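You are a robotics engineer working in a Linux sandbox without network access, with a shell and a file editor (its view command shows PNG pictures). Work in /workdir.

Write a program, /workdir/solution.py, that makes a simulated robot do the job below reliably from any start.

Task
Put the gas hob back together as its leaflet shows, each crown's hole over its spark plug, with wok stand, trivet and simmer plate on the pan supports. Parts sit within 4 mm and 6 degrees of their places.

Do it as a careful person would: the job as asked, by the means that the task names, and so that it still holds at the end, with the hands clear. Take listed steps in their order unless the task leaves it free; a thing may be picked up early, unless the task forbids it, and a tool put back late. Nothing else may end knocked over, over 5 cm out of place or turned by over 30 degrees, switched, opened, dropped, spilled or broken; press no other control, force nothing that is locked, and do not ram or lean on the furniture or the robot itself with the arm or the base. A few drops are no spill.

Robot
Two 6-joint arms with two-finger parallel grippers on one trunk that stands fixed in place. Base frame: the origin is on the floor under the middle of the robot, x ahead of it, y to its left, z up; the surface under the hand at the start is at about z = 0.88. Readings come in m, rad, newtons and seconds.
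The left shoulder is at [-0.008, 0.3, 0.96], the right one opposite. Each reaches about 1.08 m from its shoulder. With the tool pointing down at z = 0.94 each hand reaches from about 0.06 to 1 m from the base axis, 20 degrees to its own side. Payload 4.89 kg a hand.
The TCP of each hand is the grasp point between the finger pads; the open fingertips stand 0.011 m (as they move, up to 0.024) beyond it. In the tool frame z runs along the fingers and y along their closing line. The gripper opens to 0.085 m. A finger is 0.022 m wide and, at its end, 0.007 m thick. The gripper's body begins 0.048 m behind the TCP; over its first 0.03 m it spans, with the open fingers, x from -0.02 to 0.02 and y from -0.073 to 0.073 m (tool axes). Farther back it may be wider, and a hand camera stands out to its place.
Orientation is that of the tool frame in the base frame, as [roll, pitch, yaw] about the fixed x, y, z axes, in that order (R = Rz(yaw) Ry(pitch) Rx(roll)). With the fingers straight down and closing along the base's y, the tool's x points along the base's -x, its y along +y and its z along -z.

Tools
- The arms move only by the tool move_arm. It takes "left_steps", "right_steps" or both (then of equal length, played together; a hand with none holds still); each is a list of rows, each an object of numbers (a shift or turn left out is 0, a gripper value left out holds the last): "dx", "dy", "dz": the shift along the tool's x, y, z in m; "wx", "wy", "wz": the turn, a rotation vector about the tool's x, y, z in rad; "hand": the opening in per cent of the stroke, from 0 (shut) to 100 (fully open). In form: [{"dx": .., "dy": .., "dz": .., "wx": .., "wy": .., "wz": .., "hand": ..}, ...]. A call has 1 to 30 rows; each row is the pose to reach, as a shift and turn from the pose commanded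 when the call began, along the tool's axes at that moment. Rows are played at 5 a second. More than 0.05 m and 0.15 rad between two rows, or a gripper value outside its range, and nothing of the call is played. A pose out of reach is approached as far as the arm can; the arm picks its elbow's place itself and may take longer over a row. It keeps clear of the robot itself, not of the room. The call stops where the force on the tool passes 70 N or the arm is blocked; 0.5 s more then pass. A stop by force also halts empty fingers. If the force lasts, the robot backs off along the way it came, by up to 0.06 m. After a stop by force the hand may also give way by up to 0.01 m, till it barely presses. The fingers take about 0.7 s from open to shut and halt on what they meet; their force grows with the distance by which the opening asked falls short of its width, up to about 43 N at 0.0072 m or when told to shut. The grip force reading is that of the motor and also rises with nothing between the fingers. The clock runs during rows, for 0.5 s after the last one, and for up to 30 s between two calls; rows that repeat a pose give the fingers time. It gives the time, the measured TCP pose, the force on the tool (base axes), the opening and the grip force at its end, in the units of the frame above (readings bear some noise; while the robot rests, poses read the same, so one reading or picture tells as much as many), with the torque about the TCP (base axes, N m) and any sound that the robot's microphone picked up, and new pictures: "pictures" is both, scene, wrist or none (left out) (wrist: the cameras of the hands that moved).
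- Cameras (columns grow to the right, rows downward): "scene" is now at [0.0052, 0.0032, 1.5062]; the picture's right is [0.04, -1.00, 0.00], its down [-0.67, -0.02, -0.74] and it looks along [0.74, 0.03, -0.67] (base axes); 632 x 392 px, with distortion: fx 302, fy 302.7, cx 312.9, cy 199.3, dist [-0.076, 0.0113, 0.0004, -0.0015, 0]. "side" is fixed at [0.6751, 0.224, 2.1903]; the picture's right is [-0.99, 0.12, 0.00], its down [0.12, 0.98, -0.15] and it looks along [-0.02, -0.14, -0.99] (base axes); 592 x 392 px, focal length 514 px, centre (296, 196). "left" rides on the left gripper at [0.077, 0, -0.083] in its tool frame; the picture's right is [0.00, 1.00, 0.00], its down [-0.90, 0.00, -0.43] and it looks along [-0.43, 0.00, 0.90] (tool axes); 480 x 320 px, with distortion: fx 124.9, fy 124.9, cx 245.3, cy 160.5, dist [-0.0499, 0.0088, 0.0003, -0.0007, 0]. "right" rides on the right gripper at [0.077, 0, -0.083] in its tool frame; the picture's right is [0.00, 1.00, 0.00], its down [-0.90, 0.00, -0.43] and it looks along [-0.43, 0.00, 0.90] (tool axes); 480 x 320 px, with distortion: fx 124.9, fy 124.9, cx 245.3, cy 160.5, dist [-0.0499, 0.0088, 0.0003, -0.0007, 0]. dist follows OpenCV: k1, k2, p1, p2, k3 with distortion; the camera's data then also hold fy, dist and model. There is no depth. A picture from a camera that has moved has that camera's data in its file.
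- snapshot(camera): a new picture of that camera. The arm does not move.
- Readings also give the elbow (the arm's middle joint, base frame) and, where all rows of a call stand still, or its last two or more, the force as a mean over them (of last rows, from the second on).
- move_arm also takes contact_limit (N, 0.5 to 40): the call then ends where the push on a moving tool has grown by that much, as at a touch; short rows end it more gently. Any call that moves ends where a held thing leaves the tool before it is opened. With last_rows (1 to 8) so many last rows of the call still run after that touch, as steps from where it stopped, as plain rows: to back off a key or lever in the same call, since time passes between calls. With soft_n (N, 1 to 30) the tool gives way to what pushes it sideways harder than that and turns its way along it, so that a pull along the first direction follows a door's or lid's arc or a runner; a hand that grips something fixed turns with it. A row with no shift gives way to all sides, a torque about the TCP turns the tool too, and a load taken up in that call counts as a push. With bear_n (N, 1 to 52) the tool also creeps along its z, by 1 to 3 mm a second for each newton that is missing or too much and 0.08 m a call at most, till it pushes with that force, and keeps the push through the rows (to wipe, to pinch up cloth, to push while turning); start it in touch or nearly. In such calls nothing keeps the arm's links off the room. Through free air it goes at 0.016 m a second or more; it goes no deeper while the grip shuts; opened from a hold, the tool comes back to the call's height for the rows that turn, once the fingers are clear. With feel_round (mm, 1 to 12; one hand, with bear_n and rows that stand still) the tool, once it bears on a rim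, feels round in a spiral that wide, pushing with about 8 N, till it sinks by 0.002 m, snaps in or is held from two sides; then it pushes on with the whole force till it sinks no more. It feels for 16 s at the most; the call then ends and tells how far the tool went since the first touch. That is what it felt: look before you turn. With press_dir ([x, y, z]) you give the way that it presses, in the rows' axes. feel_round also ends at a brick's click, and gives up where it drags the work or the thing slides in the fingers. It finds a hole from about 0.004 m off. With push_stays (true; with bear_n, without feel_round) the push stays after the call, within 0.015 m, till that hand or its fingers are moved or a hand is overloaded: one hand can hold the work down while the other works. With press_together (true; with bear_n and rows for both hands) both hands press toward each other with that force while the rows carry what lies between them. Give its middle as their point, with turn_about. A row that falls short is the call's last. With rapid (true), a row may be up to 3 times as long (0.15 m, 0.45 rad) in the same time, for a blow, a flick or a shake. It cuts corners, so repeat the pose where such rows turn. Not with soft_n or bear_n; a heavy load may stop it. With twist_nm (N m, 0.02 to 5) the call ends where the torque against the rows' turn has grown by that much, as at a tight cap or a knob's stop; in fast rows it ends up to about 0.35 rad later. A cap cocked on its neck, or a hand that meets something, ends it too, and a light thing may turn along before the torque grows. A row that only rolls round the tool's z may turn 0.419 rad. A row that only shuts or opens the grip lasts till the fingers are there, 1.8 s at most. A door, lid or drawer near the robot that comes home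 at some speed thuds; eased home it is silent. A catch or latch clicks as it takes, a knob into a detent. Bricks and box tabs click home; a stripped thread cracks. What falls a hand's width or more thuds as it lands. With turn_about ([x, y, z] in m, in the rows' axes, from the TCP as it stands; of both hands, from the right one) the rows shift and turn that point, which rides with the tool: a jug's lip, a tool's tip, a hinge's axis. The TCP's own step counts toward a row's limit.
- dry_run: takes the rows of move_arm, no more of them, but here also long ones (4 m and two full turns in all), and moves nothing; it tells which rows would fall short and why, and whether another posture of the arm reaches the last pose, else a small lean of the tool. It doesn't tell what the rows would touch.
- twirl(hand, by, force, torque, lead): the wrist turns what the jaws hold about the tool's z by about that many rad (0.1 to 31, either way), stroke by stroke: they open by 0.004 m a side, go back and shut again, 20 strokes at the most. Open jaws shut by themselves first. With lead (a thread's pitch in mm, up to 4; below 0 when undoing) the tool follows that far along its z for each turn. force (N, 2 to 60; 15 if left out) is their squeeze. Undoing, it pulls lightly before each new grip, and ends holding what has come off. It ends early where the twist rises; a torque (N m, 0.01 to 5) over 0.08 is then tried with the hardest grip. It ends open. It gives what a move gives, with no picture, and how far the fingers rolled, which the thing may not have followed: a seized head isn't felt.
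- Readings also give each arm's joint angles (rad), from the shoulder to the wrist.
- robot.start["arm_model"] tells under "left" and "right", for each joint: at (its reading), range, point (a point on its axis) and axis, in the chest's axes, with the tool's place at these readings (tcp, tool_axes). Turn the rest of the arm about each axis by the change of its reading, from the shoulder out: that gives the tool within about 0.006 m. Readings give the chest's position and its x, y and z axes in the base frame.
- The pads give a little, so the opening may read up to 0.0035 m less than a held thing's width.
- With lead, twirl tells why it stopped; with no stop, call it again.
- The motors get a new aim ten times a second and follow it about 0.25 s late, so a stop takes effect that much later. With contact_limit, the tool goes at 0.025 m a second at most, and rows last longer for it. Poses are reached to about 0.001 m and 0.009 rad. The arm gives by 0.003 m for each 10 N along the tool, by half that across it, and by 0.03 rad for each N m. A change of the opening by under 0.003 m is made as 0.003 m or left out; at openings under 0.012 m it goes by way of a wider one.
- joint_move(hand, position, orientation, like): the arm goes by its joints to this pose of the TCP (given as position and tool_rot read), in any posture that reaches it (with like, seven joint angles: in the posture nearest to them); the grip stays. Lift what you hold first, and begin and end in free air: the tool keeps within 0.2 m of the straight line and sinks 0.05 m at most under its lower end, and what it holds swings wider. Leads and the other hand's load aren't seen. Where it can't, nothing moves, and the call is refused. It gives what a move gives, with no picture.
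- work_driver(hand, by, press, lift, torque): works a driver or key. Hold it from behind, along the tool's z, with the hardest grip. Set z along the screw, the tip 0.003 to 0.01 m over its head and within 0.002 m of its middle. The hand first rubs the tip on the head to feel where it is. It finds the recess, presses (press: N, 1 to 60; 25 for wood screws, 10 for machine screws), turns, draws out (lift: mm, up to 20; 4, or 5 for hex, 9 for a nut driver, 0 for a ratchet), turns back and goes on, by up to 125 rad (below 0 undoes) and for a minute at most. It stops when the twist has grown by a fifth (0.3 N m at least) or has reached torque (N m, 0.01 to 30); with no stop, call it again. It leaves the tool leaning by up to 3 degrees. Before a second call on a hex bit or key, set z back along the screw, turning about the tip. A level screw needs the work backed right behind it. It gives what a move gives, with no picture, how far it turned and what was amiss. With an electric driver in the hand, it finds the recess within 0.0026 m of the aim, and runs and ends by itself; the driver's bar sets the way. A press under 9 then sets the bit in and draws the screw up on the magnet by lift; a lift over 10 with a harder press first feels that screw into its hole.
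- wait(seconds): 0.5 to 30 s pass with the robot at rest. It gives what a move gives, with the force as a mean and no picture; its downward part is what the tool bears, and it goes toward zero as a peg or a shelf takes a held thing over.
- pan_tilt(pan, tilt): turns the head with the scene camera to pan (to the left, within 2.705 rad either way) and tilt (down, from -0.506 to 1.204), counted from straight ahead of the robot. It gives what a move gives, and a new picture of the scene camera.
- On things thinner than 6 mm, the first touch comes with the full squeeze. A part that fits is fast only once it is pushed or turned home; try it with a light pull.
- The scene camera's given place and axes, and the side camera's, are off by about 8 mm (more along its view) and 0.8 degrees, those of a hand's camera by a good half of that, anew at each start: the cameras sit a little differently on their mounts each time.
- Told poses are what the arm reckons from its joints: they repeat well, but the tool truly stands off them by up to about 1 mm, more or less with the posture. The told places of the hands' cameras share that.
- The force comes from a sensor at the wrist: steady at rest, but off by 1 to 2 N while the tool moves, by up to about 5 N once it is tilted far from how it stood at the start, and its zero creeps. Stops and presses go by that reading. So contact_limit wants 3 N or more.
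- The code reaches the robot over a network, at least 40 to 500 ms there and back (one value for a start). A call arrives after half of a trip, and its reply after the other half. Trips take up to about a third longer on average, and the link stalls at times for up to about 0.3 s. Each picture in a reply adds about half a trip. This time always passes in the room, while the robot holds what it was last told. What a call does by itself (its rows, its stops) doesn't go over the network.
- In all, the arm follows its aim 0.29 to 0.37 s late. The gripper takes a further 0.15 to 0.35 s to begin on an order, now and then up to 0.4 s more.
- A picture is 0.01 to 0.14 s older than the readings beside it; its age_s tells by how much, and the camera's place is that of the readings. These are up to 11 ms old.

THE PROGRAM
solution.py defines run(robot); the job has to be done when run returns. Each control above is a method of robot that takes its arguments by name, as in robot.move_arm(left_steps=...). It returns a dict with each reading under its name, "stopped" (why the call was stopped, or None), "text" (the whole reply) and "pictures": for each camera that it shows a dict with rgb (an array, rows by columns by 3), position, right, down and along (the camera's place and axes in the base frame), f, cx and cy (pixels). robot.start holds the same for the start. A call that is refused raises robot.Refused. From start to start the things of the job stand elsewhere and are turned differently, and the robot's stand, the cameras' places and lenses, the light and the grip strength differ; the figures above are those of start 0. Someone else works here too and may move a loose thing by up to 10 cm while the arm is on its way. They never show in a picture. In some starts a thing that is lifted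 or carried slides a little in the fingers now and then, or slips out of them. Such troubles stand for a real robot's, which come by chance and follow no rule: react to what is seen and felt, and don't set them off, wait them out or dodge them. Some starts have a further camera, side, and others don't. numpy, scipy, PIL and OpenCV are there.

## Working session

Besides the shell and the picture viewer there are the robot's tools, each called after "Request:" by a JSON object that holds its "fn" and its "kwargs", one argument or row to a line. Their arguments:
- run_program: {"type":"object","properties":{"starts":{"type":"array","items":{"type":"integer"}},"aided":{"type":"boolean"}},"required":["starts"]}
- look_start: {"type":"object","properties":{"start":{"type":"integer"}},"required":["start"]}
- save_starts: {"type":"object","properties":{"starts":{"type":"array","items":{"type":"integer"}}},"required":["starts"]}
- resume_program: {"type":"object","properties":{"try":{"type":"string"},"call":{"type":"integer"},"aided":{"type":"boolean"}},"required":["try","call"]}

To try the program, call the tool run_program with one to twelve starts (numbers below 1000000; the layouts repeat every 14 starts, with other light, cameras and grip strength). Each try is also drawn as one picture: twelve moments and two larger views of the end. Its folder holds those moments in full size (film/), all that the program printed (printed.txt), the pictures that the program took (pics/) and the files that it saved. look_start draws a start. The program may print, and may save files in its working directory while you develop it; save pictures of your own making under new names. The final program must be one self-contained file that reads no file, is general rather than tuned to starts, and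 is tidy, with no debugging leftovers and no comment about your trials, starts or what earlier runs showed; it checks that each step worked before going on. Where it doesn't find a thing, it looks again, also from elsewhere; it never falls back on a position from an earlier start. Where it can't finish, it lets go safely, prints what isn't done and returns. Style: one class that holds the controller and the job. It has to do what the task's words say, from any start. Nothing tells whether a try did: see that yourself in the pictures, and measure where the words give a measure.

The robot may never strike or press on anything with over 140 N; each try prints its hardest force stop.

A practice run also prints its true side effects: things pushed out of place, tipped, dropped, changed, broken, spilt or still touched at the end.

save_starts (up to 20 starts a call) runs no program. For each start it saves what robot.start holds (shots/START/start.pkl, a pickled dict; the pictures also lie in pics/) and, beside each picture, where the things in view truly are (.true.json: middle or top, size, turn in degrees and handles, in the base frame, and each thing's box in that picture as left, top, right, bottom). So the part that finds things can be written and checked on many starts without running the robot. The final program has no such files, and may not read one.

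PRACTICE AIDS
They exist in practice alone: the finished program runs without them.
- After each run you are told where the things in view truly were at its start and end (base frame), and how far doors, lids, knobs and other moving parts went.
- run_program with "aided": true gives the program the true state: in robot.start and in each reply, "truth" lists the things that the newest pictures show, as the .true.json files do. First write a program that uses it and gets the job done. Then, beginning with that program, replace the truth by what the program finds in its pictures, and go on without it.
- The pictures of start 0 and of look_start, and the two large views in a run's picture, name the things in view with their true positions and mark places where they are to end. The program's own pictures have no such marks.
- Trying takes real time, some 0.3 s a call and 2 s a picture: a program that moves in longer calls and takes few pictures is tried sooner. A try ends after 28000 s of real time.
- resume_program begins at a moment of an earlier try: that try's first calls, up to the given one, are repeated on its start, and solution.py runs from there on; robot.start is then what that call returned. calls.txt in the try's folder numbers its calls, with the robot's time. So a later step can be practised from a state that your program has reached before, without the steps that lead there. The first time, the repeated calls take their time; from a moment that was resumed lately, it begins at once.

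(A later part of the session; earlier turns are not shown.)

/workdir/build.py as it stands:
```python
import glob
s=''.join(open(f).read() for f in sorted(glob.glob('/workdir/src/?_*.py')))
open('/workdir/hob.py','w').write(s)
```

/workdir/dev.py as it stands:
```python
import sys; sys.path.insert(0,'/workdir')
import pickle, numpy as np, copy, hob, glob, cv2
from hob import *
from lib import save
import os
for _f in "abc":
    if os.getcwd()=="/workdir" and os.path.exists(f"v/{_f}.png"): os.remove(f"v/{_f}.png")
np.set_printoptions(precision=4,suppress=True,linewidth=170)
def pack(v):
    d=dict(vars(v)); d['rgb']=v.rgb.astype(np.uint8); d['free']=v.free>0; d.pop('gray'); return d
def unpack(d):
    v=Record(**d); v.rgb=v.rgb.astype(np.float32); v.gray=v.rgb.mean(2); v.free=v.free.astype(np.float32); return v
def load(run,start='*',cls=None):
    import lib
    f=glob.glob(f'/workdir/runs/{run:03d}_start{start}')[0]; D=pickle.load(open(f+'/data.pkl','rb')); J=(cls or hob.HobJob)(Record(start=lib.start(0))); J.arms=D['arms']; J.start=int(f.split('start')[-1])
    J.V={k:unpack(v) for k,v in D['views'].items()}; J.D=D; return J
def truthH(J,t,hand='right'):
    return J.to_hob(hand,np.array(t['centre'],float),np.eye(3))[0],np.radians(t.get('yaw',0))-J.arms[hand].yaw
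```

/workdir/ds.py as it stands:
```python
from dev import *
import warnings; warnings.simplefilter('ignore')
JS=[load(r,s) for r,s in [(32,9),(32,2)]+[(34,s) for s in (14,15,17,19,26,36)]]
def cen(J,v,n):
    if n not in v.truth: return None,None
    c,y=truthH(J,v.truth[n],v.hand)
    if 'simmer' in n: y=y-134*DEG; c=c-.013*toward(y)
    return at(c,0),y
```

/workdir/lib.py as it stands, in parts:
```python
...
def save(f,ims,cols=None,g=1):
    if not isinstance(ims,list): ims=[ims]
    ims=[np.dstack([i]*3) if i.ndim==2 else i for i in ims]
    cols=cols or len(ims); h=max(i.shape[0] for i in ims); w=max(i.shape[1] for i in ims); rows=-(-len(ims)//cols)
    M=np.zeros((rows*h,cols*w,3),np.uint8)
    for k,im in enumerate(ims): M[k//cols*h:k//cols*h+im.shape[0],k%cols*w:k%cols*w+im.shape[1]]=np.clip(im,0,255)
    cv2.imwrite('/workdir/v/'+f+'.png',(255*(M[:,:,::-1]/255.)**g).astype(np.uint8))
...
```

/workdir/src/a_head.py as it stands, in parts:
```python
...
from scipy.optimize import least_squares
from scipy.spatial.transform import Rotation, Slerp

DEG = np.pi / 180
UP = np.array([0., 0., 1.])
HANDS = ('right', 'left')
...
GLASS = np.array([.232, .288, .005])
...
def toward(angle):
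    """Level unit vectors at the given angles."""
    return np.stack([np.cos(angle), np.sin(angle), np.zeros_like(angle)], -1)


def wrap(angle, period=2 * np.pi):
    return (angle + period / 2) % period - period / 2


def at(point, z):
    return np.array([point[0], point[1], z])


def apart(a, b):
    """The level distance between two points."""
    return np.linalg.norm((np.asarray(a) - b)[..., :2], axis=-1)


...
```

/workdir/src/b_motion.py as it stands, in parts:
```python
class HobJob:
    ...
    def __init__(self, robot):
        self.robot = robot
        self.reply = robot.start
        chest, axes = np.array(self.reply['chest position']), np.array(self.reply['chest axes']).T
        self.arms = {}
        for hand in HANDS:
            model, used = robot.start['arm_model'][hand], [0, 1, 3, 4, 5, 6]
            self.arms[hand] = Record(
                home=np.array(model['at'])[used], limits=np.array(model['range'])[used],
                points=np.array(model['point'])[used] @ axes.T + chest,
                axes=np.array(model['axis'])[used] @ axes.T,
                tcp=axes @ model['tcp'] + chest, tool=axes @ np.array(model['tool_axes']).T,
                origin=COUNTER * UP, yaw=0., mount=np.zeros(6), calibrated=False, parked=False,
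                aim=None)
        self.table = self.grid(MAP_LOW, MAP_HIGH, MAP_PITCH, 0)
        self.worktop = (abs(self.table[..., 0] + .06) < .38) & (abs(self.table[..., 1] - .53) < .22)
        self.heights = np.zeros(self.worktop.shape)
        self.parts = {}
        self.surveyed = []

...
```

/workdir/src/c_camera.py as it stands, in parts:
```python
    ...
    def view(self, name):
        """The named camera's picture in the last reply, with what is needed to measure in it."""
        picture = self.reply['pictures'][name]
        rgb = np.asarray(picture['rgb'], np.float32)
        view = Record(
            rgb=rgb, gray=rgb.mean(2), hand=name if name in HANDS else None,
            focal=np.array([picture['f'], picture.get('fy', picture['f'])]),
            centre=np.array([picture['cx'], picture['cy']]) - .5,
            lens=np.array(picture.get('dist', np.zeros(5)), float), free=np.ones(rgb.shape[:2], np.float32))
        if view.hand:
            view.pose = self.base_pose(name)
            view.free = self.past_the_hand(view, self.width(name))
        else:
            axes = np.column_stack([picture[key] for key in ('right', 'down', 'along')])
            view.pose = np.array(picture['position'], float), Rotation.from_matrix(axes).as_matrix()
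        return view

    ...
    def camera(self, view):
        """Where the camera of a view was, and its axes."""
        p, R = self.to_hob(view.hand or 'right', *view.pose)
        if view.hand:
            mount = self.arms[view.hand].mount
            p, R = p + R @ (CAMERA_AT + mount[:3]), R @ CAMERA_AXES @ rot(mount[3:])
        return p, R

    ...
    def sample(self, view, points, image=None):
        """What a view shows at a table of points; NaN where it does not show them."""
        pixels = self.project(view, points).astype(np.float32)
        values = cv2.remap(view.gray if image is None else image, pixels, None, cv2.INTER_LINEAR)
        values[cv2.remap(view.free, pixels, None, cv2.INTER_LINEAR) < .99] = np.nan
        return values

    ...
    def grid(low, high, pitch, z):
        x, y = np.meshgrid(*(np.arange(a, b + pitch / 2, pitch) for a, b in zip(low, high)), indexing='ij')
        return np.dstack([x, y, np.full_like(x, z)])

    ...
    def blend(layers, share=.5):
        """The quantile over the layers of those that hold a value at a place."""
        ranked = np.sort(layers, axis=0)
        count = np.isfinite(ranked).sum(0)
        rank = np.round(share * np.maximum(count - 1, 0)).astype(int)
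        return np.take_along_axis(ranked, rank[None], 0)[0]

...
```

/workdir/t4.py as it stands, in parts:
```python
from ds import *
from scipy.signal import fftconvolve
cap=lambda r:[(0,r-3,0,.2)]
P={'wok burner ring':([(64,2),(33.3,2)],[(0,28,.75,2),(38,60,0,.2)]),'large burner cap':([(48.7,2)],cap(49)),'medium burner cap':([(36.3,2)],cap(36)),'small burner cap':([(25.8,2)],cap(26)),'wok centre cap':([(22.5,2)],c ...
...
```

```bash
cd /workdir && cat > src/a_parts.py <<'E'

def shape(radius, height, outline, tones, rings, bars=(), fold=0, sure=.15):
    """How a part looks from above, from sizes in mm and angles in degrees.

    outline: the height and the radii of the circles by which it is spotted from afar.
    tones: bands as (inner radius, outer radius, darkest, lightest), the counter's tone being 1.
    rings: round edges as (radius, height, sign); the sign is 1 where it gets lighter outward.
    bars: radial marks that tell its turn, as (angle, from, to, height, half width, sign).
    fold: in how many turns it is the same, 0 if it is round. sure: the least match that counts.
    """
    edges = []
    for r, z, sign in rings:
        edges += [(u * r + z * UP, u, sign, False)
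                  for u in toward(np.linspace(0, 2 * np.pi, int(12 + 1.2 * r), endpoint=False))]
    for angle, inner, outer, z, half, sign in bars:
        u, across = toward(np.array([angle, angle + 90]) * DEG)
        edges += [(u * r + z * UP + side * half * across, side * across, -sign, True)
                  for r in np.linspace(inner, outer, 10) for side in (1, -1)]
    points, outward, signs, marks = map(np.array, zip(*edges))
    return dict(radius=radius / 1e3, height=height / 1e3, outline=np.array(outline) / 1e3, tones=tones,
                pairs=np.stack([points - .9 * outward, points + .9 * outward]) / 1e3, signs=signs,
                marks=marks, fold=fold, sure=sure)


def cap_shape(radius):
    return shape(radius, 5, (2, radius - .7), [(0, radius - 4, 0, .2)], [(radius - .25, 1.5, 1)], sure=.3)


def crown_marks(angle, inner, outer, z, half, rib_inner, rib_half):
    """The boxed hole for the spark plug, and the two ribs at a third of a turn from it."""
    return [(angle, inner, outer, z, .8, 1), (-angle, inner, outer, z, .8, 1), (0, outer - 7, outer, z, half, -1),
            (120, rib_inner, rib_inner + 6.5, z, rib_half, 1), (-120, rib_inner, rib_inner + 6.5, z, rib_half, 1)]


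DIAGONALS = (45, 135, 225, 315)
SHAPES = {
    'wok ring': shape(65, 6, (2, 64, 33.3), [(0, 28, .75, 2), (38, 60, 0, .2)],
                      [(64.7, 1.5, 1), (32.8, 3, -1)], sure=.3),
    'large cap': cap_shape(49.5),
    'medium cap': cap_shape(37),
    'small cap': cap_shape(26.5),
    'wok cap': cap_shape(23.2),
    'small crown': shape(23.5, 20, (14, 23.2), [(0, 4, 0, .36), (7, 19, .3, .6)],
                         [(4.5, 17.5, 1), (14, 16, -1), (18, 19.5, 1), (23.5, 16, 0)],
                         crown_marks(15, 11, 21, 19, 3.5, 13, 1.4), 1),
    'medium crown': shape(32.5, 18, (14, 32), [(0, 4, 0, .36), (8, 28, .3, .6)],
                          [(5.5, 15.5, 1), (24.5, 15, -1), (27, 17.5, 1), (32, 14.5, 0)],
                          crown_marks(12, 17, 30, 17.2, 4.5, 22, 1.6), 1),
    'large crown': shape(44.5, 17.4, (14, 44), [(0, 4, 0, .36), (10, 40, .3, .6)],
                         [(7.5, 16, 1), (36.5, 13, -1), (39, 17.5, 1), (44.5, 13.5, 0)],
                         crown_marks(8, 28, 42, 17.2, 4.2, 34, 1.8), 1),
    'wok crown': shape(62, 22, (14, 61.5), [(0, 57, .35, .65)],
                       [(4.5, 17, 1), (16.5, 22, 1), (40.5, 20, 1), (56.5, 22, 1), (61.5, 18.5, 0)],
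                       [(a, 28, 38, 16, 9.3, -1) for a in (80, 200, 320)], 3),
    'trivet': shape(50.5, 16, (14, 50), [(0, 12, .6, 2), (44, 49, 0, .45)], [(50, 14, 0)],
                    [(a, 14, 40, 15, 2.6, 0) for a in DIAGONALS], 4, .22),
    'simmer plate': shape(70, 12, (11, 69.3), [(0, 55, .7, 1.05), (55, 66, .7, 1.05)],
                          [(r + side, 12, side) for r in (20, 35, 50) for side in (-1, 1)] + [(69.3, 11, 0)],
                          [(0, 60, 108, 19, 8.3, 0)], 1, .08),
    'wok stand': shape(76.5, 42, (22, 68.5, 76.7), [(0, 40, .8, 2), (60, 68, .4, .72)],
                       [(68.5, 23.5, 1), (76.7, 22, 0)],
                       [(a, *prong, 2.5, 0) for a in DIAGONALS for prong in ((70, 78, 40), (60, 68, 29))], 4),
}

E
cat > src/e_find.py <<'E'

    # ------------------------------------------------------------------ finding the parts

    def spot(self, part, views, low, high):
        """The three best places for the part in a region, going by its outline and tones."""
        pitch, (z, *radii) = .002, part.outline
        table = self.grid(np.subtract(low, part.radius), np.add(high, part.radius), pitch, z)
        layers = np.array([self.sample(view, table, view.tone) for view in views])
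        field = []
        for layer in layers:
            gx, gy = np.gradient(cv2.GaussianBlur(layer, (5, 5), .7))
            steepest = np.maximum(cv2.dilate(np.nan_to_num(np.hypot(gx, gy)), np.ones((5, 5))), .02)
            slope = (gx + 1j * gy) / steepest
            field.append((slope * abs(slope)) ** 2)
        field = np.nansum(field, 0) / np.maximum(np.isfinite(field).sum(0), 1)
        stamp = self.grid((-.08, -.08), (.08, .08), pitch, 0) @ [1, 1j, 0]
        ring = sum(np.exp(-.5 * ((abs(stamp) - r) / .001) ** 2) for r in radii)
        score = fftconvolve(field, ring / ring.sum() * np.exp(-2j * np.angle(stamp)), 'same').real
        tone = self.blend(layers)
        for inner, outer, darkest, lightest in part.tones:
            band = 1. * (abs(abs(stamp) * 1e3 - (inner + outer) / 2) <= (outer - inner) / 2)
            mean = (fftconvolve(np.nan_to_num(tone), band, 'same')
                    / np.maximum(fftconvolve(np.isfinite(tone), band, 'same'), .5))
            score -= 2 * abs(mean - np.clip(mean, darkest, lightest))
        for other in self.parts.values():
            if other is not part and other.place is not None and other.place[2] < GLASS[2]:
                score[apart(table, other.place) < other.radius + part.radius - .012] = -1
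        places = []
        for _ in range(3):
            place = table.reshape(-1, 3)[score.argmax()]
            places.append((score.max(), at(place, 0)))
            score[apart(table, place) < .012] = -1
        return places

    def match(self, part, views, places, angles, chosen=slice(None)):
        """How well the part's edges show in the views, for each of its trial poses."""
        pairs, signs = part.pairs[:, chosen], part.signs[chosen]
        turned = np.exp(1j * angles)[:, None] * (pairs @ [1, 1j, 0]).ravel()
        heights = np.broadcast_to(pairs[..., 2].ravel(), turned.shape)
        points = np.dstack([turned.real, turned.imag, heights]) + places[:, None]
        inside, outside = np.split(np.array([self.sample(v, points, v.tone) for v in views]), 2, axis=2)
        rise = (outside - inside) / np.sqrt(abs(outside - inside) + .03)
        seen = np.isfinite(rise).sum((0, 2))
        return np.nansum(np.where(signs == 0, abs(rise), rise * signs), (0, 2)) / np.maximum(seen, .6 * rise[:, 0].size)

    def fit(self, part, views, place):
        """The match, place and turn of the part, from a guess within some 6 mm."""
        for span, pitch in ((.0075, .0015), (.0015, .0005)):
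            places = self.grid(place[:2] - span, place[:2] + span, pitch, place[2]).reshape(-1, 3)
            place = places[self.match(part, views, places, np.zeros(len(places)), ~part.marks).argmax()]
        angle = 0.
        if part.fold:
            angles = np.arange(0, 360 / part.fold, 1.5) * DEG
            angle = angles[self.match(part, views, np.tile(place, (len(angles), 1)), angles, part.marks).argmax()]
        steps = np.stack(np.meshgrid(*[[0, -1, 1]] * 3), -1).reshape(-1, 3)
        for size in np.repeat([.0006, .0003], 4):
            places, angles = place + steps * [size, size, 0], angle + steps[:, 2] * size / .03
            scores = self.match(part, views, places, angles)
            place, angle = places[scores.argmax()], angles[scores.argmax()]
        return scores.max(), place, angle
E
python - <<'E'
import re
s=open('/workdir/src/a_head.py').read()
s=s.replace("from scipy.spatial","from scipy.signal import fftconvolve\nfrom scipy.spatial")
open('/workdir/src/a_head.py','w').write(s.rstrip('\n')+'\n\n')
s=open('/workdir/src/c_camera.py').read()
s=s.replace("rgb=rgb, gray=rgb.mean(2), hand=name if name in HANDS else None,","rgb=rgb, gray=rgb.mean(2), tone=(rgb / (.9 * np.percentile(rgb, 90, axis=(0, 1)))).min(2).astype(np.float32),\n            hand=name if name in HANDS else None,")
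open('/workdir/src/c_camera.py','w').write(s)
s=open('/workdir/src/b_motion.py').read()
s=s.replace("self.parts = {}","self.parts = {name: Record(name=name, place=None, angle=0., **SHAPES[name]) for name in SHAPES}")
open('/workdir/src/b_motion.py','w').write('\n'+s.lstrip('\n'))
s=open('/workdir/dev.py').read()
s=s.replace("d.pop('gray'); return d","d.pop('gray'); d.pop('tone',0); return d").replace("v.free=v.free.astype(np.float32); return v","v.free=v.free.astype(np.float32); v.tone=(v.rgb/(.9*np.percentile(v.rgb,90,axis=(0,1)))).min(2).astype(np.float32); return v")
s+="""TN={'wok ring':'wok burner ring','wok cap':'wok centre cap','trivet':'brass trivet','left support':'left pan support','right support':'right pan support'}
def tn(n): return TN.get(n) or (n.replace(' ',' burner ') if 'crown' in n or 'cap' in n else n)
"""
open('/workdir/dev.py','w').write(s)
E
python build.py; cat > t12.py <<'E'
from ds import *
import time
R={n:[] for n in SHAPES}; t0=time.time()
for J in JS[:1]+JS[2:]:
    V=[v for k,v in J.V.items() if k.startswith('sur')]
    for n,P in J.parts.items():
        c=[cen(J,v,tn(n))[0] for v in V if tn(n) in v.truth][-1]
        S=J.spot(P,V,(-.45,.3),(.28,.8)); P.place=c
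        d=[apart(p,c) for s,p in S]; k=int(np.argmin(d)); R[n].append((k,S[k][0],max(s for (s,p),e in zip(S,d) if e>.008),d[k]*1e3))
print(time.time()-t0)
for n,x in R.items(): x=np.array(x); print(n.ljust(13),x[:,0].astype(int),x[:,1].round(2),x[:,2].round(2),x[:,3].max().round(1))
print('close')
for n in SHAPES:
    X=[]
    for J in JS:
        P=J.parts[n]
        for k,v in J.V.items():
            if k.startswith(tn(n)) and tn(n) in v.truth:
                c,y=cen(J,v,tn(n))
                if apart(J.camera(v)[0],c)>.11: continue
                S=J.spot(P,[v],c[:2]-.12,c[:2]+.12); F=[J.fit(P,[v],p) for s,p in S]; d=[apart(f[1],c) for f in F]; j=int(np.argmin(d))
                X.append((j,S[j][0],max([s for (s,p),e in zip(S,d) if e>.008]+[-1]),F[j][0],max([f[0] for f,e in zip(F,d) if e>.008]+[-1]),d[j]*1e3,abs(wrap(F[j][2]-y,2*np.pi/max(P.fold,1)))/DEG*(P.fold>0)))
    if X: x=np.array(X); print(n.ljust(13),len(x),'rank>0',(x[:,0]>0).sum(),'rough',np.sort(x[:,1])[:3].round(2),np.sort(x[:,2])[-2:].round(2),'fine',np.sort(x[:,3])[:3].round(2),np.sort(x[:,4])[-2:].round(2),'err',np.sort(x[:,5])[-2:].round(1),np.sort(x[:,6])[-2:].round(1))
E
python t12.py
```

```text
9.540884971618652
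wok ring      [0 0 0 0 0 0 0] [0.6  0.45 0.61 0.53 0.53 0.57 0.61] [0.09 0.12 0.06 0.14 0.07 0.03 0.05] 1.8
large cap     [0 0 0 0 0 0 0] [0.64 0.51 0.66 0.69 0.62 0.64 0.64] [0.14 0.12 0.12 0.13 0.14 0.14 0.11] 1.7
medium cap    [0 0 0 0 0 0 0] [0.56 0.47 0.56 0.6  0.57 0.59 0.6 ] [0.16 0.11 0.14 0.14 0.12 0.11 0.13] 1.9
small cap     [0 0 0 0 0 0 0] [0.71 0.49 0.68 0.64 0.65 0.67 0.69] [0.17 0.25 0.2  0.26 0.27 0.12 0.17] 2.1
wok cap       [0 0 0 0 0 0 0] [0.63 0.53 0.7  0.55 0.57 0.59 0.63] [0.15 0.15 0.17 0.17 0.05 0.12 0.18] 1.5
small crown   [0 0 0 0 0 0 0] [0.53 0.44 0.58 0.53 0.52 0.46 0.5 ] [0.16 0.14 0.21 0.17 0.15 0.16 0.16] 1.9
medium crown  [0 0 0 0 0 0 0] [0.48 0.41 0.52 0.45 0.48 0.48 0.5 ] [0.14 0.14 0.21 0.17 0.17 0.16 0.15] 1.8
large crown   [0 0 0 0 0 0 0] [0.42 0.39 0.5  0.43 0.44 0.43 0.47] [0.2  0.15 0.17 0.18 0.16 0.19 0.18] 1.1
wok crown     [0 0 0 0 0 0 0] [0.31 0.36 0.35 0.49 0.41 0.35 0.37] [0.25 0.2  0.22 0.24 0.19 0.24 0.23] 3.1
trivet        [0 0 0 0 0 0 0] [0.46 0.44 0.33 0.35 0.39 0.35 0.44] [0.08 0.07 0.08 0.13 0.06 0.09 0.04] 3.9
simmer plate  [0 0 0 0 0 0 0] [0.36 0.26 0.37 0.34 0.35 0.39 0.4 ] [0.29 0.21 0.26 0.23 0.24 0.25 0.24] 1.5
wok stand     [0 0 0 0 0 0 0] [0.24 0.21 0.26 0.27 0.27 0.21 0.25] [0.2  0.15 0.23 0.18 0.15 0.21 0.2 ] 498.8
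close
wok ring      16 rank>0 8 rough [-0.01  0.01  0.03] [-1.    0.03] fine [0.45 0.48 0.49] [-1.    0.08] err [1.  1.1] [0. 0.]
large cap     4 rank>0 0 rough [0.33 0.46 0.52] [0.1  0.12] fine [0.57 0.64 0.77] [0.13 0.2 ] err [0.9 1.1] [0. 0.]
medium cap    4 rank>0 0 rough [0.37 0.41 0.56] [0.18 0.2 ] fine [0.54 0.63 0.63] [0.21 0.22] err [1.4 1.4] [0. 0.]
small cap     12 rank>0 2 rough [0.04 0.1  0.43] [0.17 0.2 ] fine [0.56 0.58 0.59] [0.18 0.22] err [0.9 1.1] [0. 0.]
wok cap       4 rank>0 0 rough [0.53 0.56 0.58] [0.07 0.13] fine [0.61 0.63 0.7 ] [0.34 0.35] err [1.1 1.4] [0. 0.]
small crown   28 rank>0 2 rough [0.1  0.11 0.21] [0.17 0.17] fine [0.29 0.3  0.31] [0.16 0.18] err [0.9 1.1] [1.  1.1]
medium crown  20 rank>0 0 rough [0.32 0.35 0.35] [0.2  0.22] fine [0.29 0.3  0.31] [0.16 0.18] err [1.3 1.4] [0.5 0.7]
large crown   28 rank>0 2 rough [0.09 0.12 0.21] [0.19 0.2 ] fine [0.23 0.26 0.26] [0.18 0.21] err [1.1 1.2] [ 40.9 144.6]
wok crown     27 rank>0 14 rough [0.11 0.13 0.14] [0.21 0.22] fine [0.08 0.3  0.31] [0.13 0.14] err [ 1.5 17.4] [ 1.4 41.6]
trivet        28 rank>0 3 rough [0.08 0.08 0.09] [0.14 0.21] fine [0.35 0.37 0.38] [0.2  0.27] err [1.2 1.3] [1.7 2.2]
simmer plate  28 rank>0 4 rough [0.05 0.09 0.09] [0.17 0.19] fine [0.04 0.12 0.12] [0.07 0.08] err [ 1.  50.4] [  2.2 172.9]
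wok stand     28 rank>0 2 rough [0.02 0.11 0.12] [0.23 0.26] fine [0.22 0.23 0.23] [0.16 0.16] err [1.4 1.5] [0.7 0.9]
```

```bash
cd /workdir && cat > t11.py <<'E'
from ds import *
ims=[]
for J in JS[:1]+JS[2:]:
    V=[v for k,v in J.V.items() if k.startswith('sur')]
    for n,P in J.parts.items(): P.place=[cen(J,v,tn(n))[0] for v in V if tn(n) in v.truth][-1]
    P=J.parts['wok stand']; c=P.place
    S=J.spot(P,V,(-.45,.3),(.28,.8)); L=J.spot(P,V,c[:2]-.01,c[:2]+.01)
    print(J.start,[(round(s,2),int(apart(p,c)*1e3)) for s,p in S],[(round(s,2),int(apart(p,c)*1e3)) for s,p in L], [round(J.fit(P,V,p)[0],2) for s,p in S+L[:1]])
    g=J.grid(c[:2]-.12,c[:2]+.12,.0015,.022); ims.append(200*np.nan_to_num(J.blend([J.sample(v,g,v.tone) for v in V]))[::-1,::-1])
save('a',ims)
E
python t11.py | sed 's/np.float64//g;s/np.float32//g'
```

```text
9 [((0.24), 2), ((0.2), 24), ((0.17), 19)] [((0.24), 2), ((0.17), 20), ((0.15), 18)] [(0.2), (0.08), (0.09), (0.2)]
14 [((0.21), 1), ((0.15), 496), ((0.14), 522)] [((0.23), 0), ((-0.03), 16), ((-0.06), 12)] [(0.25), (0.1), (0.1), (0.25)]
15 [((0.26), 0), ((0.23), 18), ((0.19), 12)] [((0.28), 0), ((0.19), 18), ((0.17), 12)] [(0.15), (0.09), (0.15), (0.15)]
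17 [((0.27), 1), ((0.18), 11), ((0.16), 17)] [((0.25), 1), ((0.16), 11), ((0.15), 16)] [(0.2), (0.2), (0.14), (0.2)]
19 [((0.27), 1), ((0.15), 426), ((0.15), 414)] [((0.27), 1), ((0.07), 14), ((0.02), 13)] [(0.18), (0.08), (0.09), (0.18)]
26 [((0.21), 498), ((0.18), 498), ((0.18), 514)] [((0.12), 0), ((-0.08), 12), ((-0.15), 12)] [(0.08), (0.08), (0.07), (0.19)]
36 [((0.25), 1), ((0.2), 490), ((0.19), 490)] [((0.27), 0), ((0.04), 11), ((-0.0), 16)] [(0.18), (0.09), (0.09), (0.18)]
```

View /workdir/v/a.png

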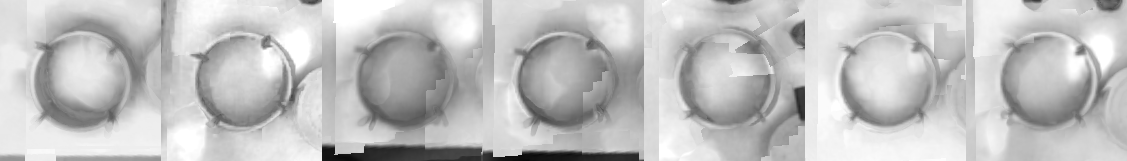

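```bash
cd /workdir && python - <<'E'
s=open('/workdir/src/a_parts.py').read()
s=s.replace("[(0, 40, .8, 2), (60, 68, .4, .72)]","[(0, 40, .7, 2), (60, 68, .45, .9), (82, 90, .7, 2)]").replace("sure=.15):","sure=.2):").replace("for prong in ((70, 78, 40), (60, 68, 29))], 4),","for prong in ((70, 78, 40), (60, 68, 29))], 4, .17),").replace("1, .08),","1, .09),").replace("4, .22),","4, .28),").replace("sure=.3)","sure=.38)")
open('/workdir/src/a_parts.py','w').write(s)
s=open('/workdir/src/e_find.py').read()
s=s.replace("The three best places","The best few places").replace("for _ in range(3):\n            place = table","for _ in range(5):\n            place = table")
s+='''
    def search(self, part, views, low, high):
        """The best fit of the part in a region of the counter."""
        fits = [(rough, self.fit(part, views, place)) for rough, place in self.spot(part, views, low, high)]
        return max(fits, key=lambda pair: pair[0] / 2 + pair[1][0])[1]
'''
open('/workdir/src/e_find.py','w').write(s)
E
python build.py; cat > t12.py <<'E'
from ds import *
import time
R={n:[] for n in SHAPES}; t0=time.time()
for J in JS[:1]+JS[2:]:
    V=[v for k,v in J.V.items() if k.startswith('sur')]
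    for n,P in J.parts.items():
        c,y=[cen(J,v,tn(n)) for v in V if tn(n) in v.truth][-1]
        S=J.spot(P,V,(-.45,.3),(.28,.8)); F=[J.fit(P,V,p) for s,p in S]; P.place=c
        d=[apart(f[1],c) for f in F]; k=int(np.argmin(np.array(d)>.004)); T=[s/2+f[0] for (s,p),f in zip(S,F)]
        R[n].append((k,T[k],max([t for t,e in zip(T,d) if e>.008]),d[k]*1e3,F[k][0],abs(wrap(F[k][2]-y,2*np.pi/max(P.fold,1)))/DEG*(P.fold>0)))
print(time.time()-t0)
for n,x in R.items(): x=np.array(x); print(n.ljust(13),x[:,0].astype(int),x[:,1].round(2),x[:,2].round(2),x[:,3].max().round(1),x[:,4].min().round(2),x[:,5].astype(int))
E
python t12.py
```

```text
Traceback (most recent call last):
  File "/workdir/t12.py", line 10, in <module>
    R[n].append((k,T[k],max([t for t,e in zip(T,d) if e>.008]),d[k]*1e3,F[k][0],abs(wrap(F[k][2]-y,2*np.pi/max(P.fold,1)))/DEG*(P.fold>0)))
                        ~~~^^^^^^^^^^^^^^^^^^^^^^^^^^^^^^^^^^^
ValueError: max() iterable argument is empty
```

```bash
cd /workdir && sed -i 's/if e>.008\])/if e>.008]+[0])/' t12.py && python t12.py
```

```text
23.92907452583313
wok ring      [0 0 0 0 0 0 0] [0.71 0.7  0.7  0.71 0.68 0.68 0.71] [0.03 0.05 0.04 0.   0.04 0.01 0.04] 0.8 0.39 [0 0 0 0 0 0 0]
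large cap     [0 0 0 0 0 0 0] [0.76 0.82 0.73 0.87 0.78 0.74 0.76] [0.   0.14 0.19 0.17 0.   0.11 0.2 ] 1.3 0.39 [0 0 0 0 0 0 0]
medium cap    [0 0 0 0 0 0 0] [0.68 0.77 0.66 0.81 0.72 0.67 0.73] [0.19 0.18 0.21 0.17 0.15 0.11 0.21] 2.0 0.37 [0 0 0 0 0 0 0]
small cap     [0 0 0 0 0 0 0] [0.8  0.82 0.77 0.84 0.81 0.75 0.82] [0.34 0.33 0.29 0.33 0.33 0.14 0.19] 1.2 0.42 [0 0 0 0 0 0 0]
wok cap       [0 0 0 0 0 0 0] [0.81 0.79 0.78 0.73 0.72 0.73 0.73] [0.18 0.18 0.27 0.31 0.17 0.14 0.17] 0.8 0.42 [0 0 0 0 0 0 0]
small crown   [0 0 0 0 0 0 0] [0.41 0.4  0.41 0.42 0.41 0.38 0.39] [0.15 0.16 0.17 0.16 0.16 0.15 0.15] 1.4 0.13 [0 3 2 2 0 1 1]
medium crown  [0 0 0 0 0 0 0] [0.37 0.38 0.39 0.39 0.38 0.38 0.39] [0.12 0.15 0.14 0.15 0.16 0.14 0.15] 1.5 0.13 [133 132 140  30 134 138  90]
large crown   [0 0 0 0 0 0 0] [0.36 0.39 0.39 0.38 0.37 0.36 0.39] [0.16 0.16 0.14 0.17 0.14 0.16 0.16] 0.9 0.14 [0 0 1 0 0 0 0]
wok crown     [0 0 0 0 0 0 0] [0.37 0.38 0.33 0.45 0.4  0.35 0.34] [0.21 0.19 0.18 0.2  0.18 0.19 0.2 ] 1.6 0.15 [0 0 0 0 0 0 1]
trivet        [0 0 0 0 0 0 0] [0.45 0.52 0.43 0.44 0.45 0.39 0.45] [0.13 0.11 0.16 0.12 0.17 0.14 0.11] 2.8 0.21 [1 0 3 1 0 0 0]
simmer plate  [0 0 0 0 0 0 0] [0.25 0.23 0.25 0.24 0.23 0.26 0.26] [0.18 0.17 0.17 0.15 0.16 0.16 0.16] 1.7 0.06 [1 1 0 0 0 0 1]
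wok stand     [0 0 0 0 0 0 0] [0.33 0.36 0.28 0.34 0.31 0.32 0.31] [0.19 0.2  0.21 0.21 0.18 0.17 0.19] 1.3 0.15 [0 0 0 0 0 0 0]
```

```bash
cd /workdir && cat > t11.py <<'E'
from ds import *
J=JS[1]
V=[v for k,v in J.V.items() if k.startswith('sup')]
print(len(V),[J.camera(v)[0] for v in V])
ims=[V[0].rgb,V[-1].rgb]
a=14*DEG; u=np.array([np.sin(a),0,np.cos(a)]); n=np.array([np.cos(a),0,-np.sin(a)])
for v,y in ((V[0],.11),(V[2],-.171)):
    c=np.array([.3,y,.197])-.012*n
    s,t=np.meshgrid(np.arange(.3,-.3,-.00125),np.arange(.22,-.22,-.00125))
    ims.append(np.nan_to_num(J.sample(v,c+s[...,None]*[0,1,0]+t[...,None]*u,v.rgb)))
save('a',ims,2)
E
python t11.py
```

```text
4 [array([0.0762, 0.0277, 0.3824]), array([0.1867, 0.028 , 0.4318]), array([ 0.0763, -0.2514,  0.3807]), array([ 0.1868, -0.2526,  0.4322])]
```

View /workdir/v/a.png

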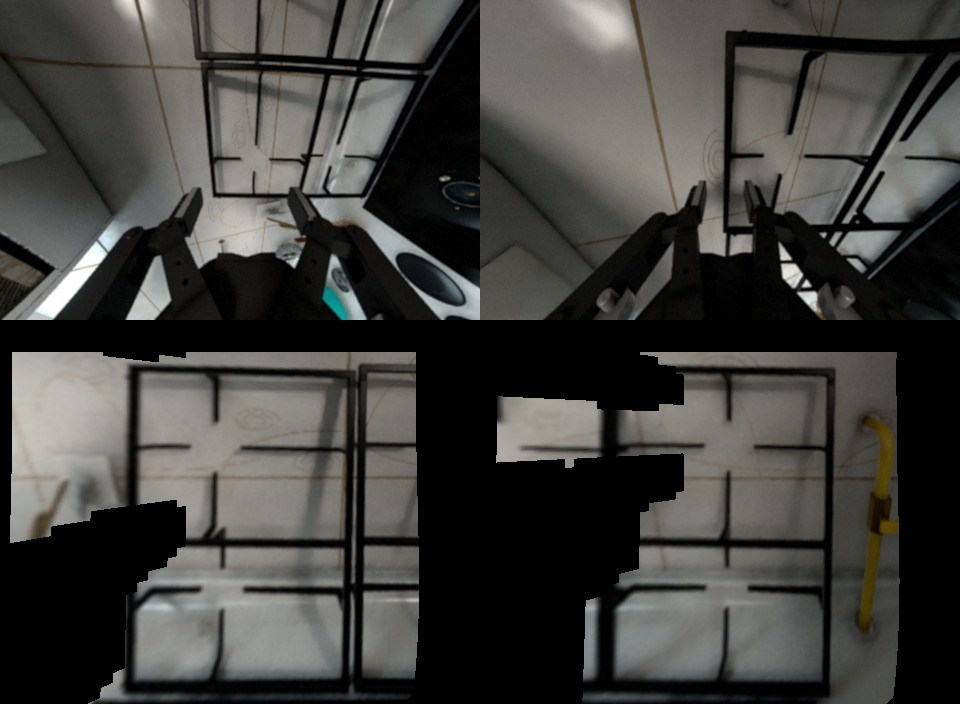

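```bash
cd /workdir
cut -c1-150 runs/029_start0/printed.txt; cut -c1-150 runs/031_start0/printed.txt | head -30
```

```text
wedge [0.7918, 0.0928, 0.9066] 0.0864 [-5.9, -3.6, 29.6] [0.795, 0.094, 0.889] -153.0 0
touch [0.8577, -0.5506, 0.9177] 0.0864 [0.2, 0.3, 1.0] [0.855, -0.552, 0.9] -21.0 0
felt [0.8625, -0.5499, 0.9172] 0.0855 [1.2, -0.3, 7.1] [0.853, -0.551, 0.9] -20.0 0
l_end [0.888, -0.5514, 0.9704] 0.0852 [-0.1, 0.7, 0.5] [0.855, -0.552, 0.9] -19.0 0
pre [0.7364, 0.0433, 1.0012] 0.0504 [-0.9, 0.9, -0.4] [0.738, -0.013, 0.882] -90.0 0
pushed [0.7324, 0.0016, 0.9024] 0.0504 [0.3, 1.2, -0.1] [0.733, -0.053, 0.882] -87.0 0
floor [0.7322, -0.0078, 0.9074] 0.0279 [-0.2, 1.0, 0.7] [0.733, -0.053, 0.882] -87.0 0
side [0.7322, -0.0116, 0.9072] 0.0285 [-0.4, 1.8, 0.0] [0.733, -0.053, 0.882] -87.0 0
press [0.7316, -0.0119, 0.9073] 0.0291 [-0.5, 8.3, -0.3] [0.732, -0.053, 0.882] -86.0 0
th6 [0.7325, -0.0123, 0.9174] 0.0291 [-0.3, 8.5, -0.7] [0.733, -0.053, 0.887] -87.0 6
th15 [0.7324, -0.0151, 0.9331] 0.0291 [-1.0, 8.6, 1.1] [0.733, -0.054, 0.895] -86.0 15
th30 [0.7331, -0.0294, 0.9558] 0.0291 [0.0, 8.9, 3.7] [0.733, -0.058, 0.907] -85.0 31
th45 [0.7323, -0.0488, 0.9731] 0.0291 [-0.9, 5.0, 4.5] [0.733, -0.066, 0.917] -83.0 46
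th60 [0.7326, -0.0734, 0.9854] 0.0288 [-0.5, 4.1, 6.3] [0.733, -0.077, 0.924] -80.0 62
th75 [0.7335, -0.1003, 0.9907] 0.0285 [-0.4, 0.6, 3.0] [0.734, -0.088, 0.929] -72.0 77
th85 [0.7334, -0.119, 0.9899] 0.0285 [-0.2, -0.5, 1.8] [0.734, -0.097, 0.929] -36.0 87
th92 [0.7331, -0.1313, 0.9877] 0.0285 [-0.6, -0.1, 3.5] [0.734, -0.103, 0.929] 40.0 94
th100 [0.7333, -0.1449, 0.9854] 0.0285 [-0.8, -0.5, 1.3] [0.734, -0.109, 0.929] 70.0 102
free [0.7331, -0.1444, 0.9904] 0.0285 [-0.9, -1.1, -0.3] [0.731, -0.119, 0.925] 74.0 118
astride [0.7318, -0.1218, 0.9773] 0.0285 [0.9, -0.2, -0.2] [0.731, -0.115, 0.926] 71.0 113
pinch [0.732, -0.122, 0.9775] 0.0045 [1.0, -0.3, 0.3] [0.731, -0.109, 0.928] 64.0 106
up [0.7322, -0.1218, 1.0266] 0.0045 [0.1, -0.5, -2.3] [0.732, -0.11, 0.977] 62.0 105
over [0.8316, -0.5168, 0.9835] 0.0045 [0.4, 2.7, -2.5] [0.857, -0.556, 0.96] -46.0 27
[-0.079, 0.752, 0.0, 1.564, 3.255, 2.347, -1.096]
touch [0.8298, -0.5173, 0.9487] 0.0045 [0.4, 1.9, -1.4] [0.856, -0.556, 0.926] -46.0 26
open [0.8299, -0.5174, 0.9486] 0.0201 [0.6, 2.0, -1.8] [0.856, -0.558, 0.923] -47.0 20
r0.036 [0.8233, -0.5065, 0.9394] 0.0201 [0.7, 2.3, -1.2] [0.856, -0.557, 0.917] -47.0 11
r0.043 [0.8188, -0.5004, 0.9361] 0.0201 [0.6, 2.0, -0.6] [0.857, -0.558, 0.911] -48.0 2
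r0.047 [0.8171, -0.4988, 0.931] 0.0201 [1.0, 2.4, -0.2] [0.857, -0.558, 0.911] -48.0 2
STOP right stopped in row 4 (right hand): the arm was blocked (forearm on something ou [ 0.8135 -0.4969  0.9311] [0.1, 1.5, -0.6]
r0.056 [0.8135, -0.4969, 0.9311] 0.0201 [0.1, 1.5, -0.6] [0.857, -0.558, 0.911] -48.0 2
STOP right stopped in row 7 (right hand): the arm was blocked; the commanded pose is n [ 0.8068 -0.4842  0.9322] [0.9, 1.2, -0.4]
r0.07 [0.8068, -0.4842, 0.9322] 0.0201 [0.9, 1.2, -0.4] [0.857, -0.558, 0.911] -48.0 2
end [0.8236, -0.5514, 0.9996] 0.0852 [0.2, 0.2, -0.7] [0.857, -0.558, 0.911] -48.0 2
crown [0.8236, -0.5514, 0.9996] 0.0852 [0.2, 0.2, -0.7] [0.854, -0.551, 0.9] -20.0 0
shut [1.0615, -0.2849, 1.2714] 0.0096 [-2.2, 2.7, -3.0] [1.032, -0.28, 1.077] -88.0 104
ph90 [0.9672, -0.2854, 1.2831] 0.0105 [0.2, 2.3, -11.8] [0.96, -0.283, 1.086] -89.0 97
ph45 [0.6849, -0.2851, 1.1807] 0.0132 [-1.8, 1.5, -6.8] [0.827, -0.284, 1.047] -90.0 47
ph14 [0.5779, -0.285, 0.9968] 0.0096 [-1.8, 1.9, -7.5] [0.767, -0.284, 0.959] -90.0 16
ph3 [0.5737, -0.2851, 0.9269] 0.0108 [-4.2, 0.7, -5.7] [0.771, -0.284, 0.93] -90.0 7
down [0.575, -0.285, 0.9124] 0.0105 [-3.6, 1.8, -2.9] [0.772, -0.284, 0.923] -90.0 4
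landed [0.573, -0.2857, 0.978] 0.0216 [0.5, 0.5, 0.3] [0.77, -0.284, 0.912] -90.0 1
pinch [0.8019, -0.2472, 0.9438] 0.0069 [0.6, -2.4, 0.1] [0.77, -0.283, 0.912] -90.0 1
free [0.8021, -0.2471, 0.9795] 0.0297 [0.5, 0.1, -0.8] [0.77, -0.283, 0.912] -90.0 1
pinch [0.7881, -0.2731, 0.9131] 0.0087 [-1.0, 1.8, 0.1] [0.772, -0.283, 0.912] -90.0 1
lift [0.7885, -0.2733, 0.9193] 0.0093 [-1.5, 4.2, -15.3] [0.772, -0.283, 0.918] -91.0 1
shift [0.771, -0.258, 0.9246] 0.0087 [0.1, -0.1, -14.4] [0.754, -0.267, 0.924] -92.0 1
set [0.7705, -0.2572, 0.9104] 0.0087 [2.3, 0.6, -11.8] [0.754, -0.266, 0.91] -91.0 0
free [0.7703, -0.2572, 0.9794] 0.0303 [0.3, 1.0, -0.4] [0.754, -0.266, 0.909] -91.0 0
short right [ 0.7   -0.537  1.25 ] [ 0.729 -0.418  1.136] head pan, tilt: [-0.4, 0.651]
short right [ 0.97  -0.537  1.297] [ 0.731 -0.421  1.138] head pan, tilt: [-0.4, 0.651]
short right [ 0.895 -0.479  1.206] [ 0.735 -0.423  1.141] head pan, tilt: [-0.4, 0.651]
short right [ 0.897 -0.48   1.208] [ 0.739 -0.427  1.142] head pan, tilt: [-0.4, 0.651]
short right [ 0.899 -0.482  1.208] [ 0.742 -0.43   1.144] head pan, tilt: [-0.4, 0.651]
short right [ 0.901 -0.483  1.209] [ 0.745 -0.432  1.145] head pan, tilt: [-0.4, 0.651]
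short right [ 0.902 -0.485  1.21 ] [ 0.748 -0.434  1.146] head pan, tilt: [-0.4, 0.651]
short right [ 0.904 -0.485  1.21 ] [ 0.751 -0.436  1.148] head pan, tilt: [-0.4, 0.651]
short right [ 0.905 -0.487  1.211] [ 0.754 -0.438  1.149] head pan, tilt: [-0.4, 0.651]
short right [ 0.906 -0.488  1.212] [ 0.757 -0.44   1.15 ] head pan, tilt: [-0.4, 0.651]
short right [ 0.908 -0.489  1.212] [ 0.76  -0.443  1.151] head pan, tilt: [-0.4, 0.651]
short right [ 0.909 -0.49   1.213] [ 0.762 -0.444  1.153] head pan, tilt: [-0.4, 0.651]
short right [ 0.911 -0.491  1.214] [ 0.765 -0.447  1.154] head pan, tilt: [-0.4, 0.651]
short right [ 0.912 -0.492  1.214] [ 0.767 -0.449  1.156] head pan, tilt: [-0.4, 0.651]
short right [ 0.913 -0.493  1.215] [ 0.77  -0.451  1.157] head pan, tilt: [-0.4, 0.651]
short right [ 0.915 -0.494  1.216] [ 0.773 -0.454  1.158] head pan, tilt: [-0.4, 0.651]
```

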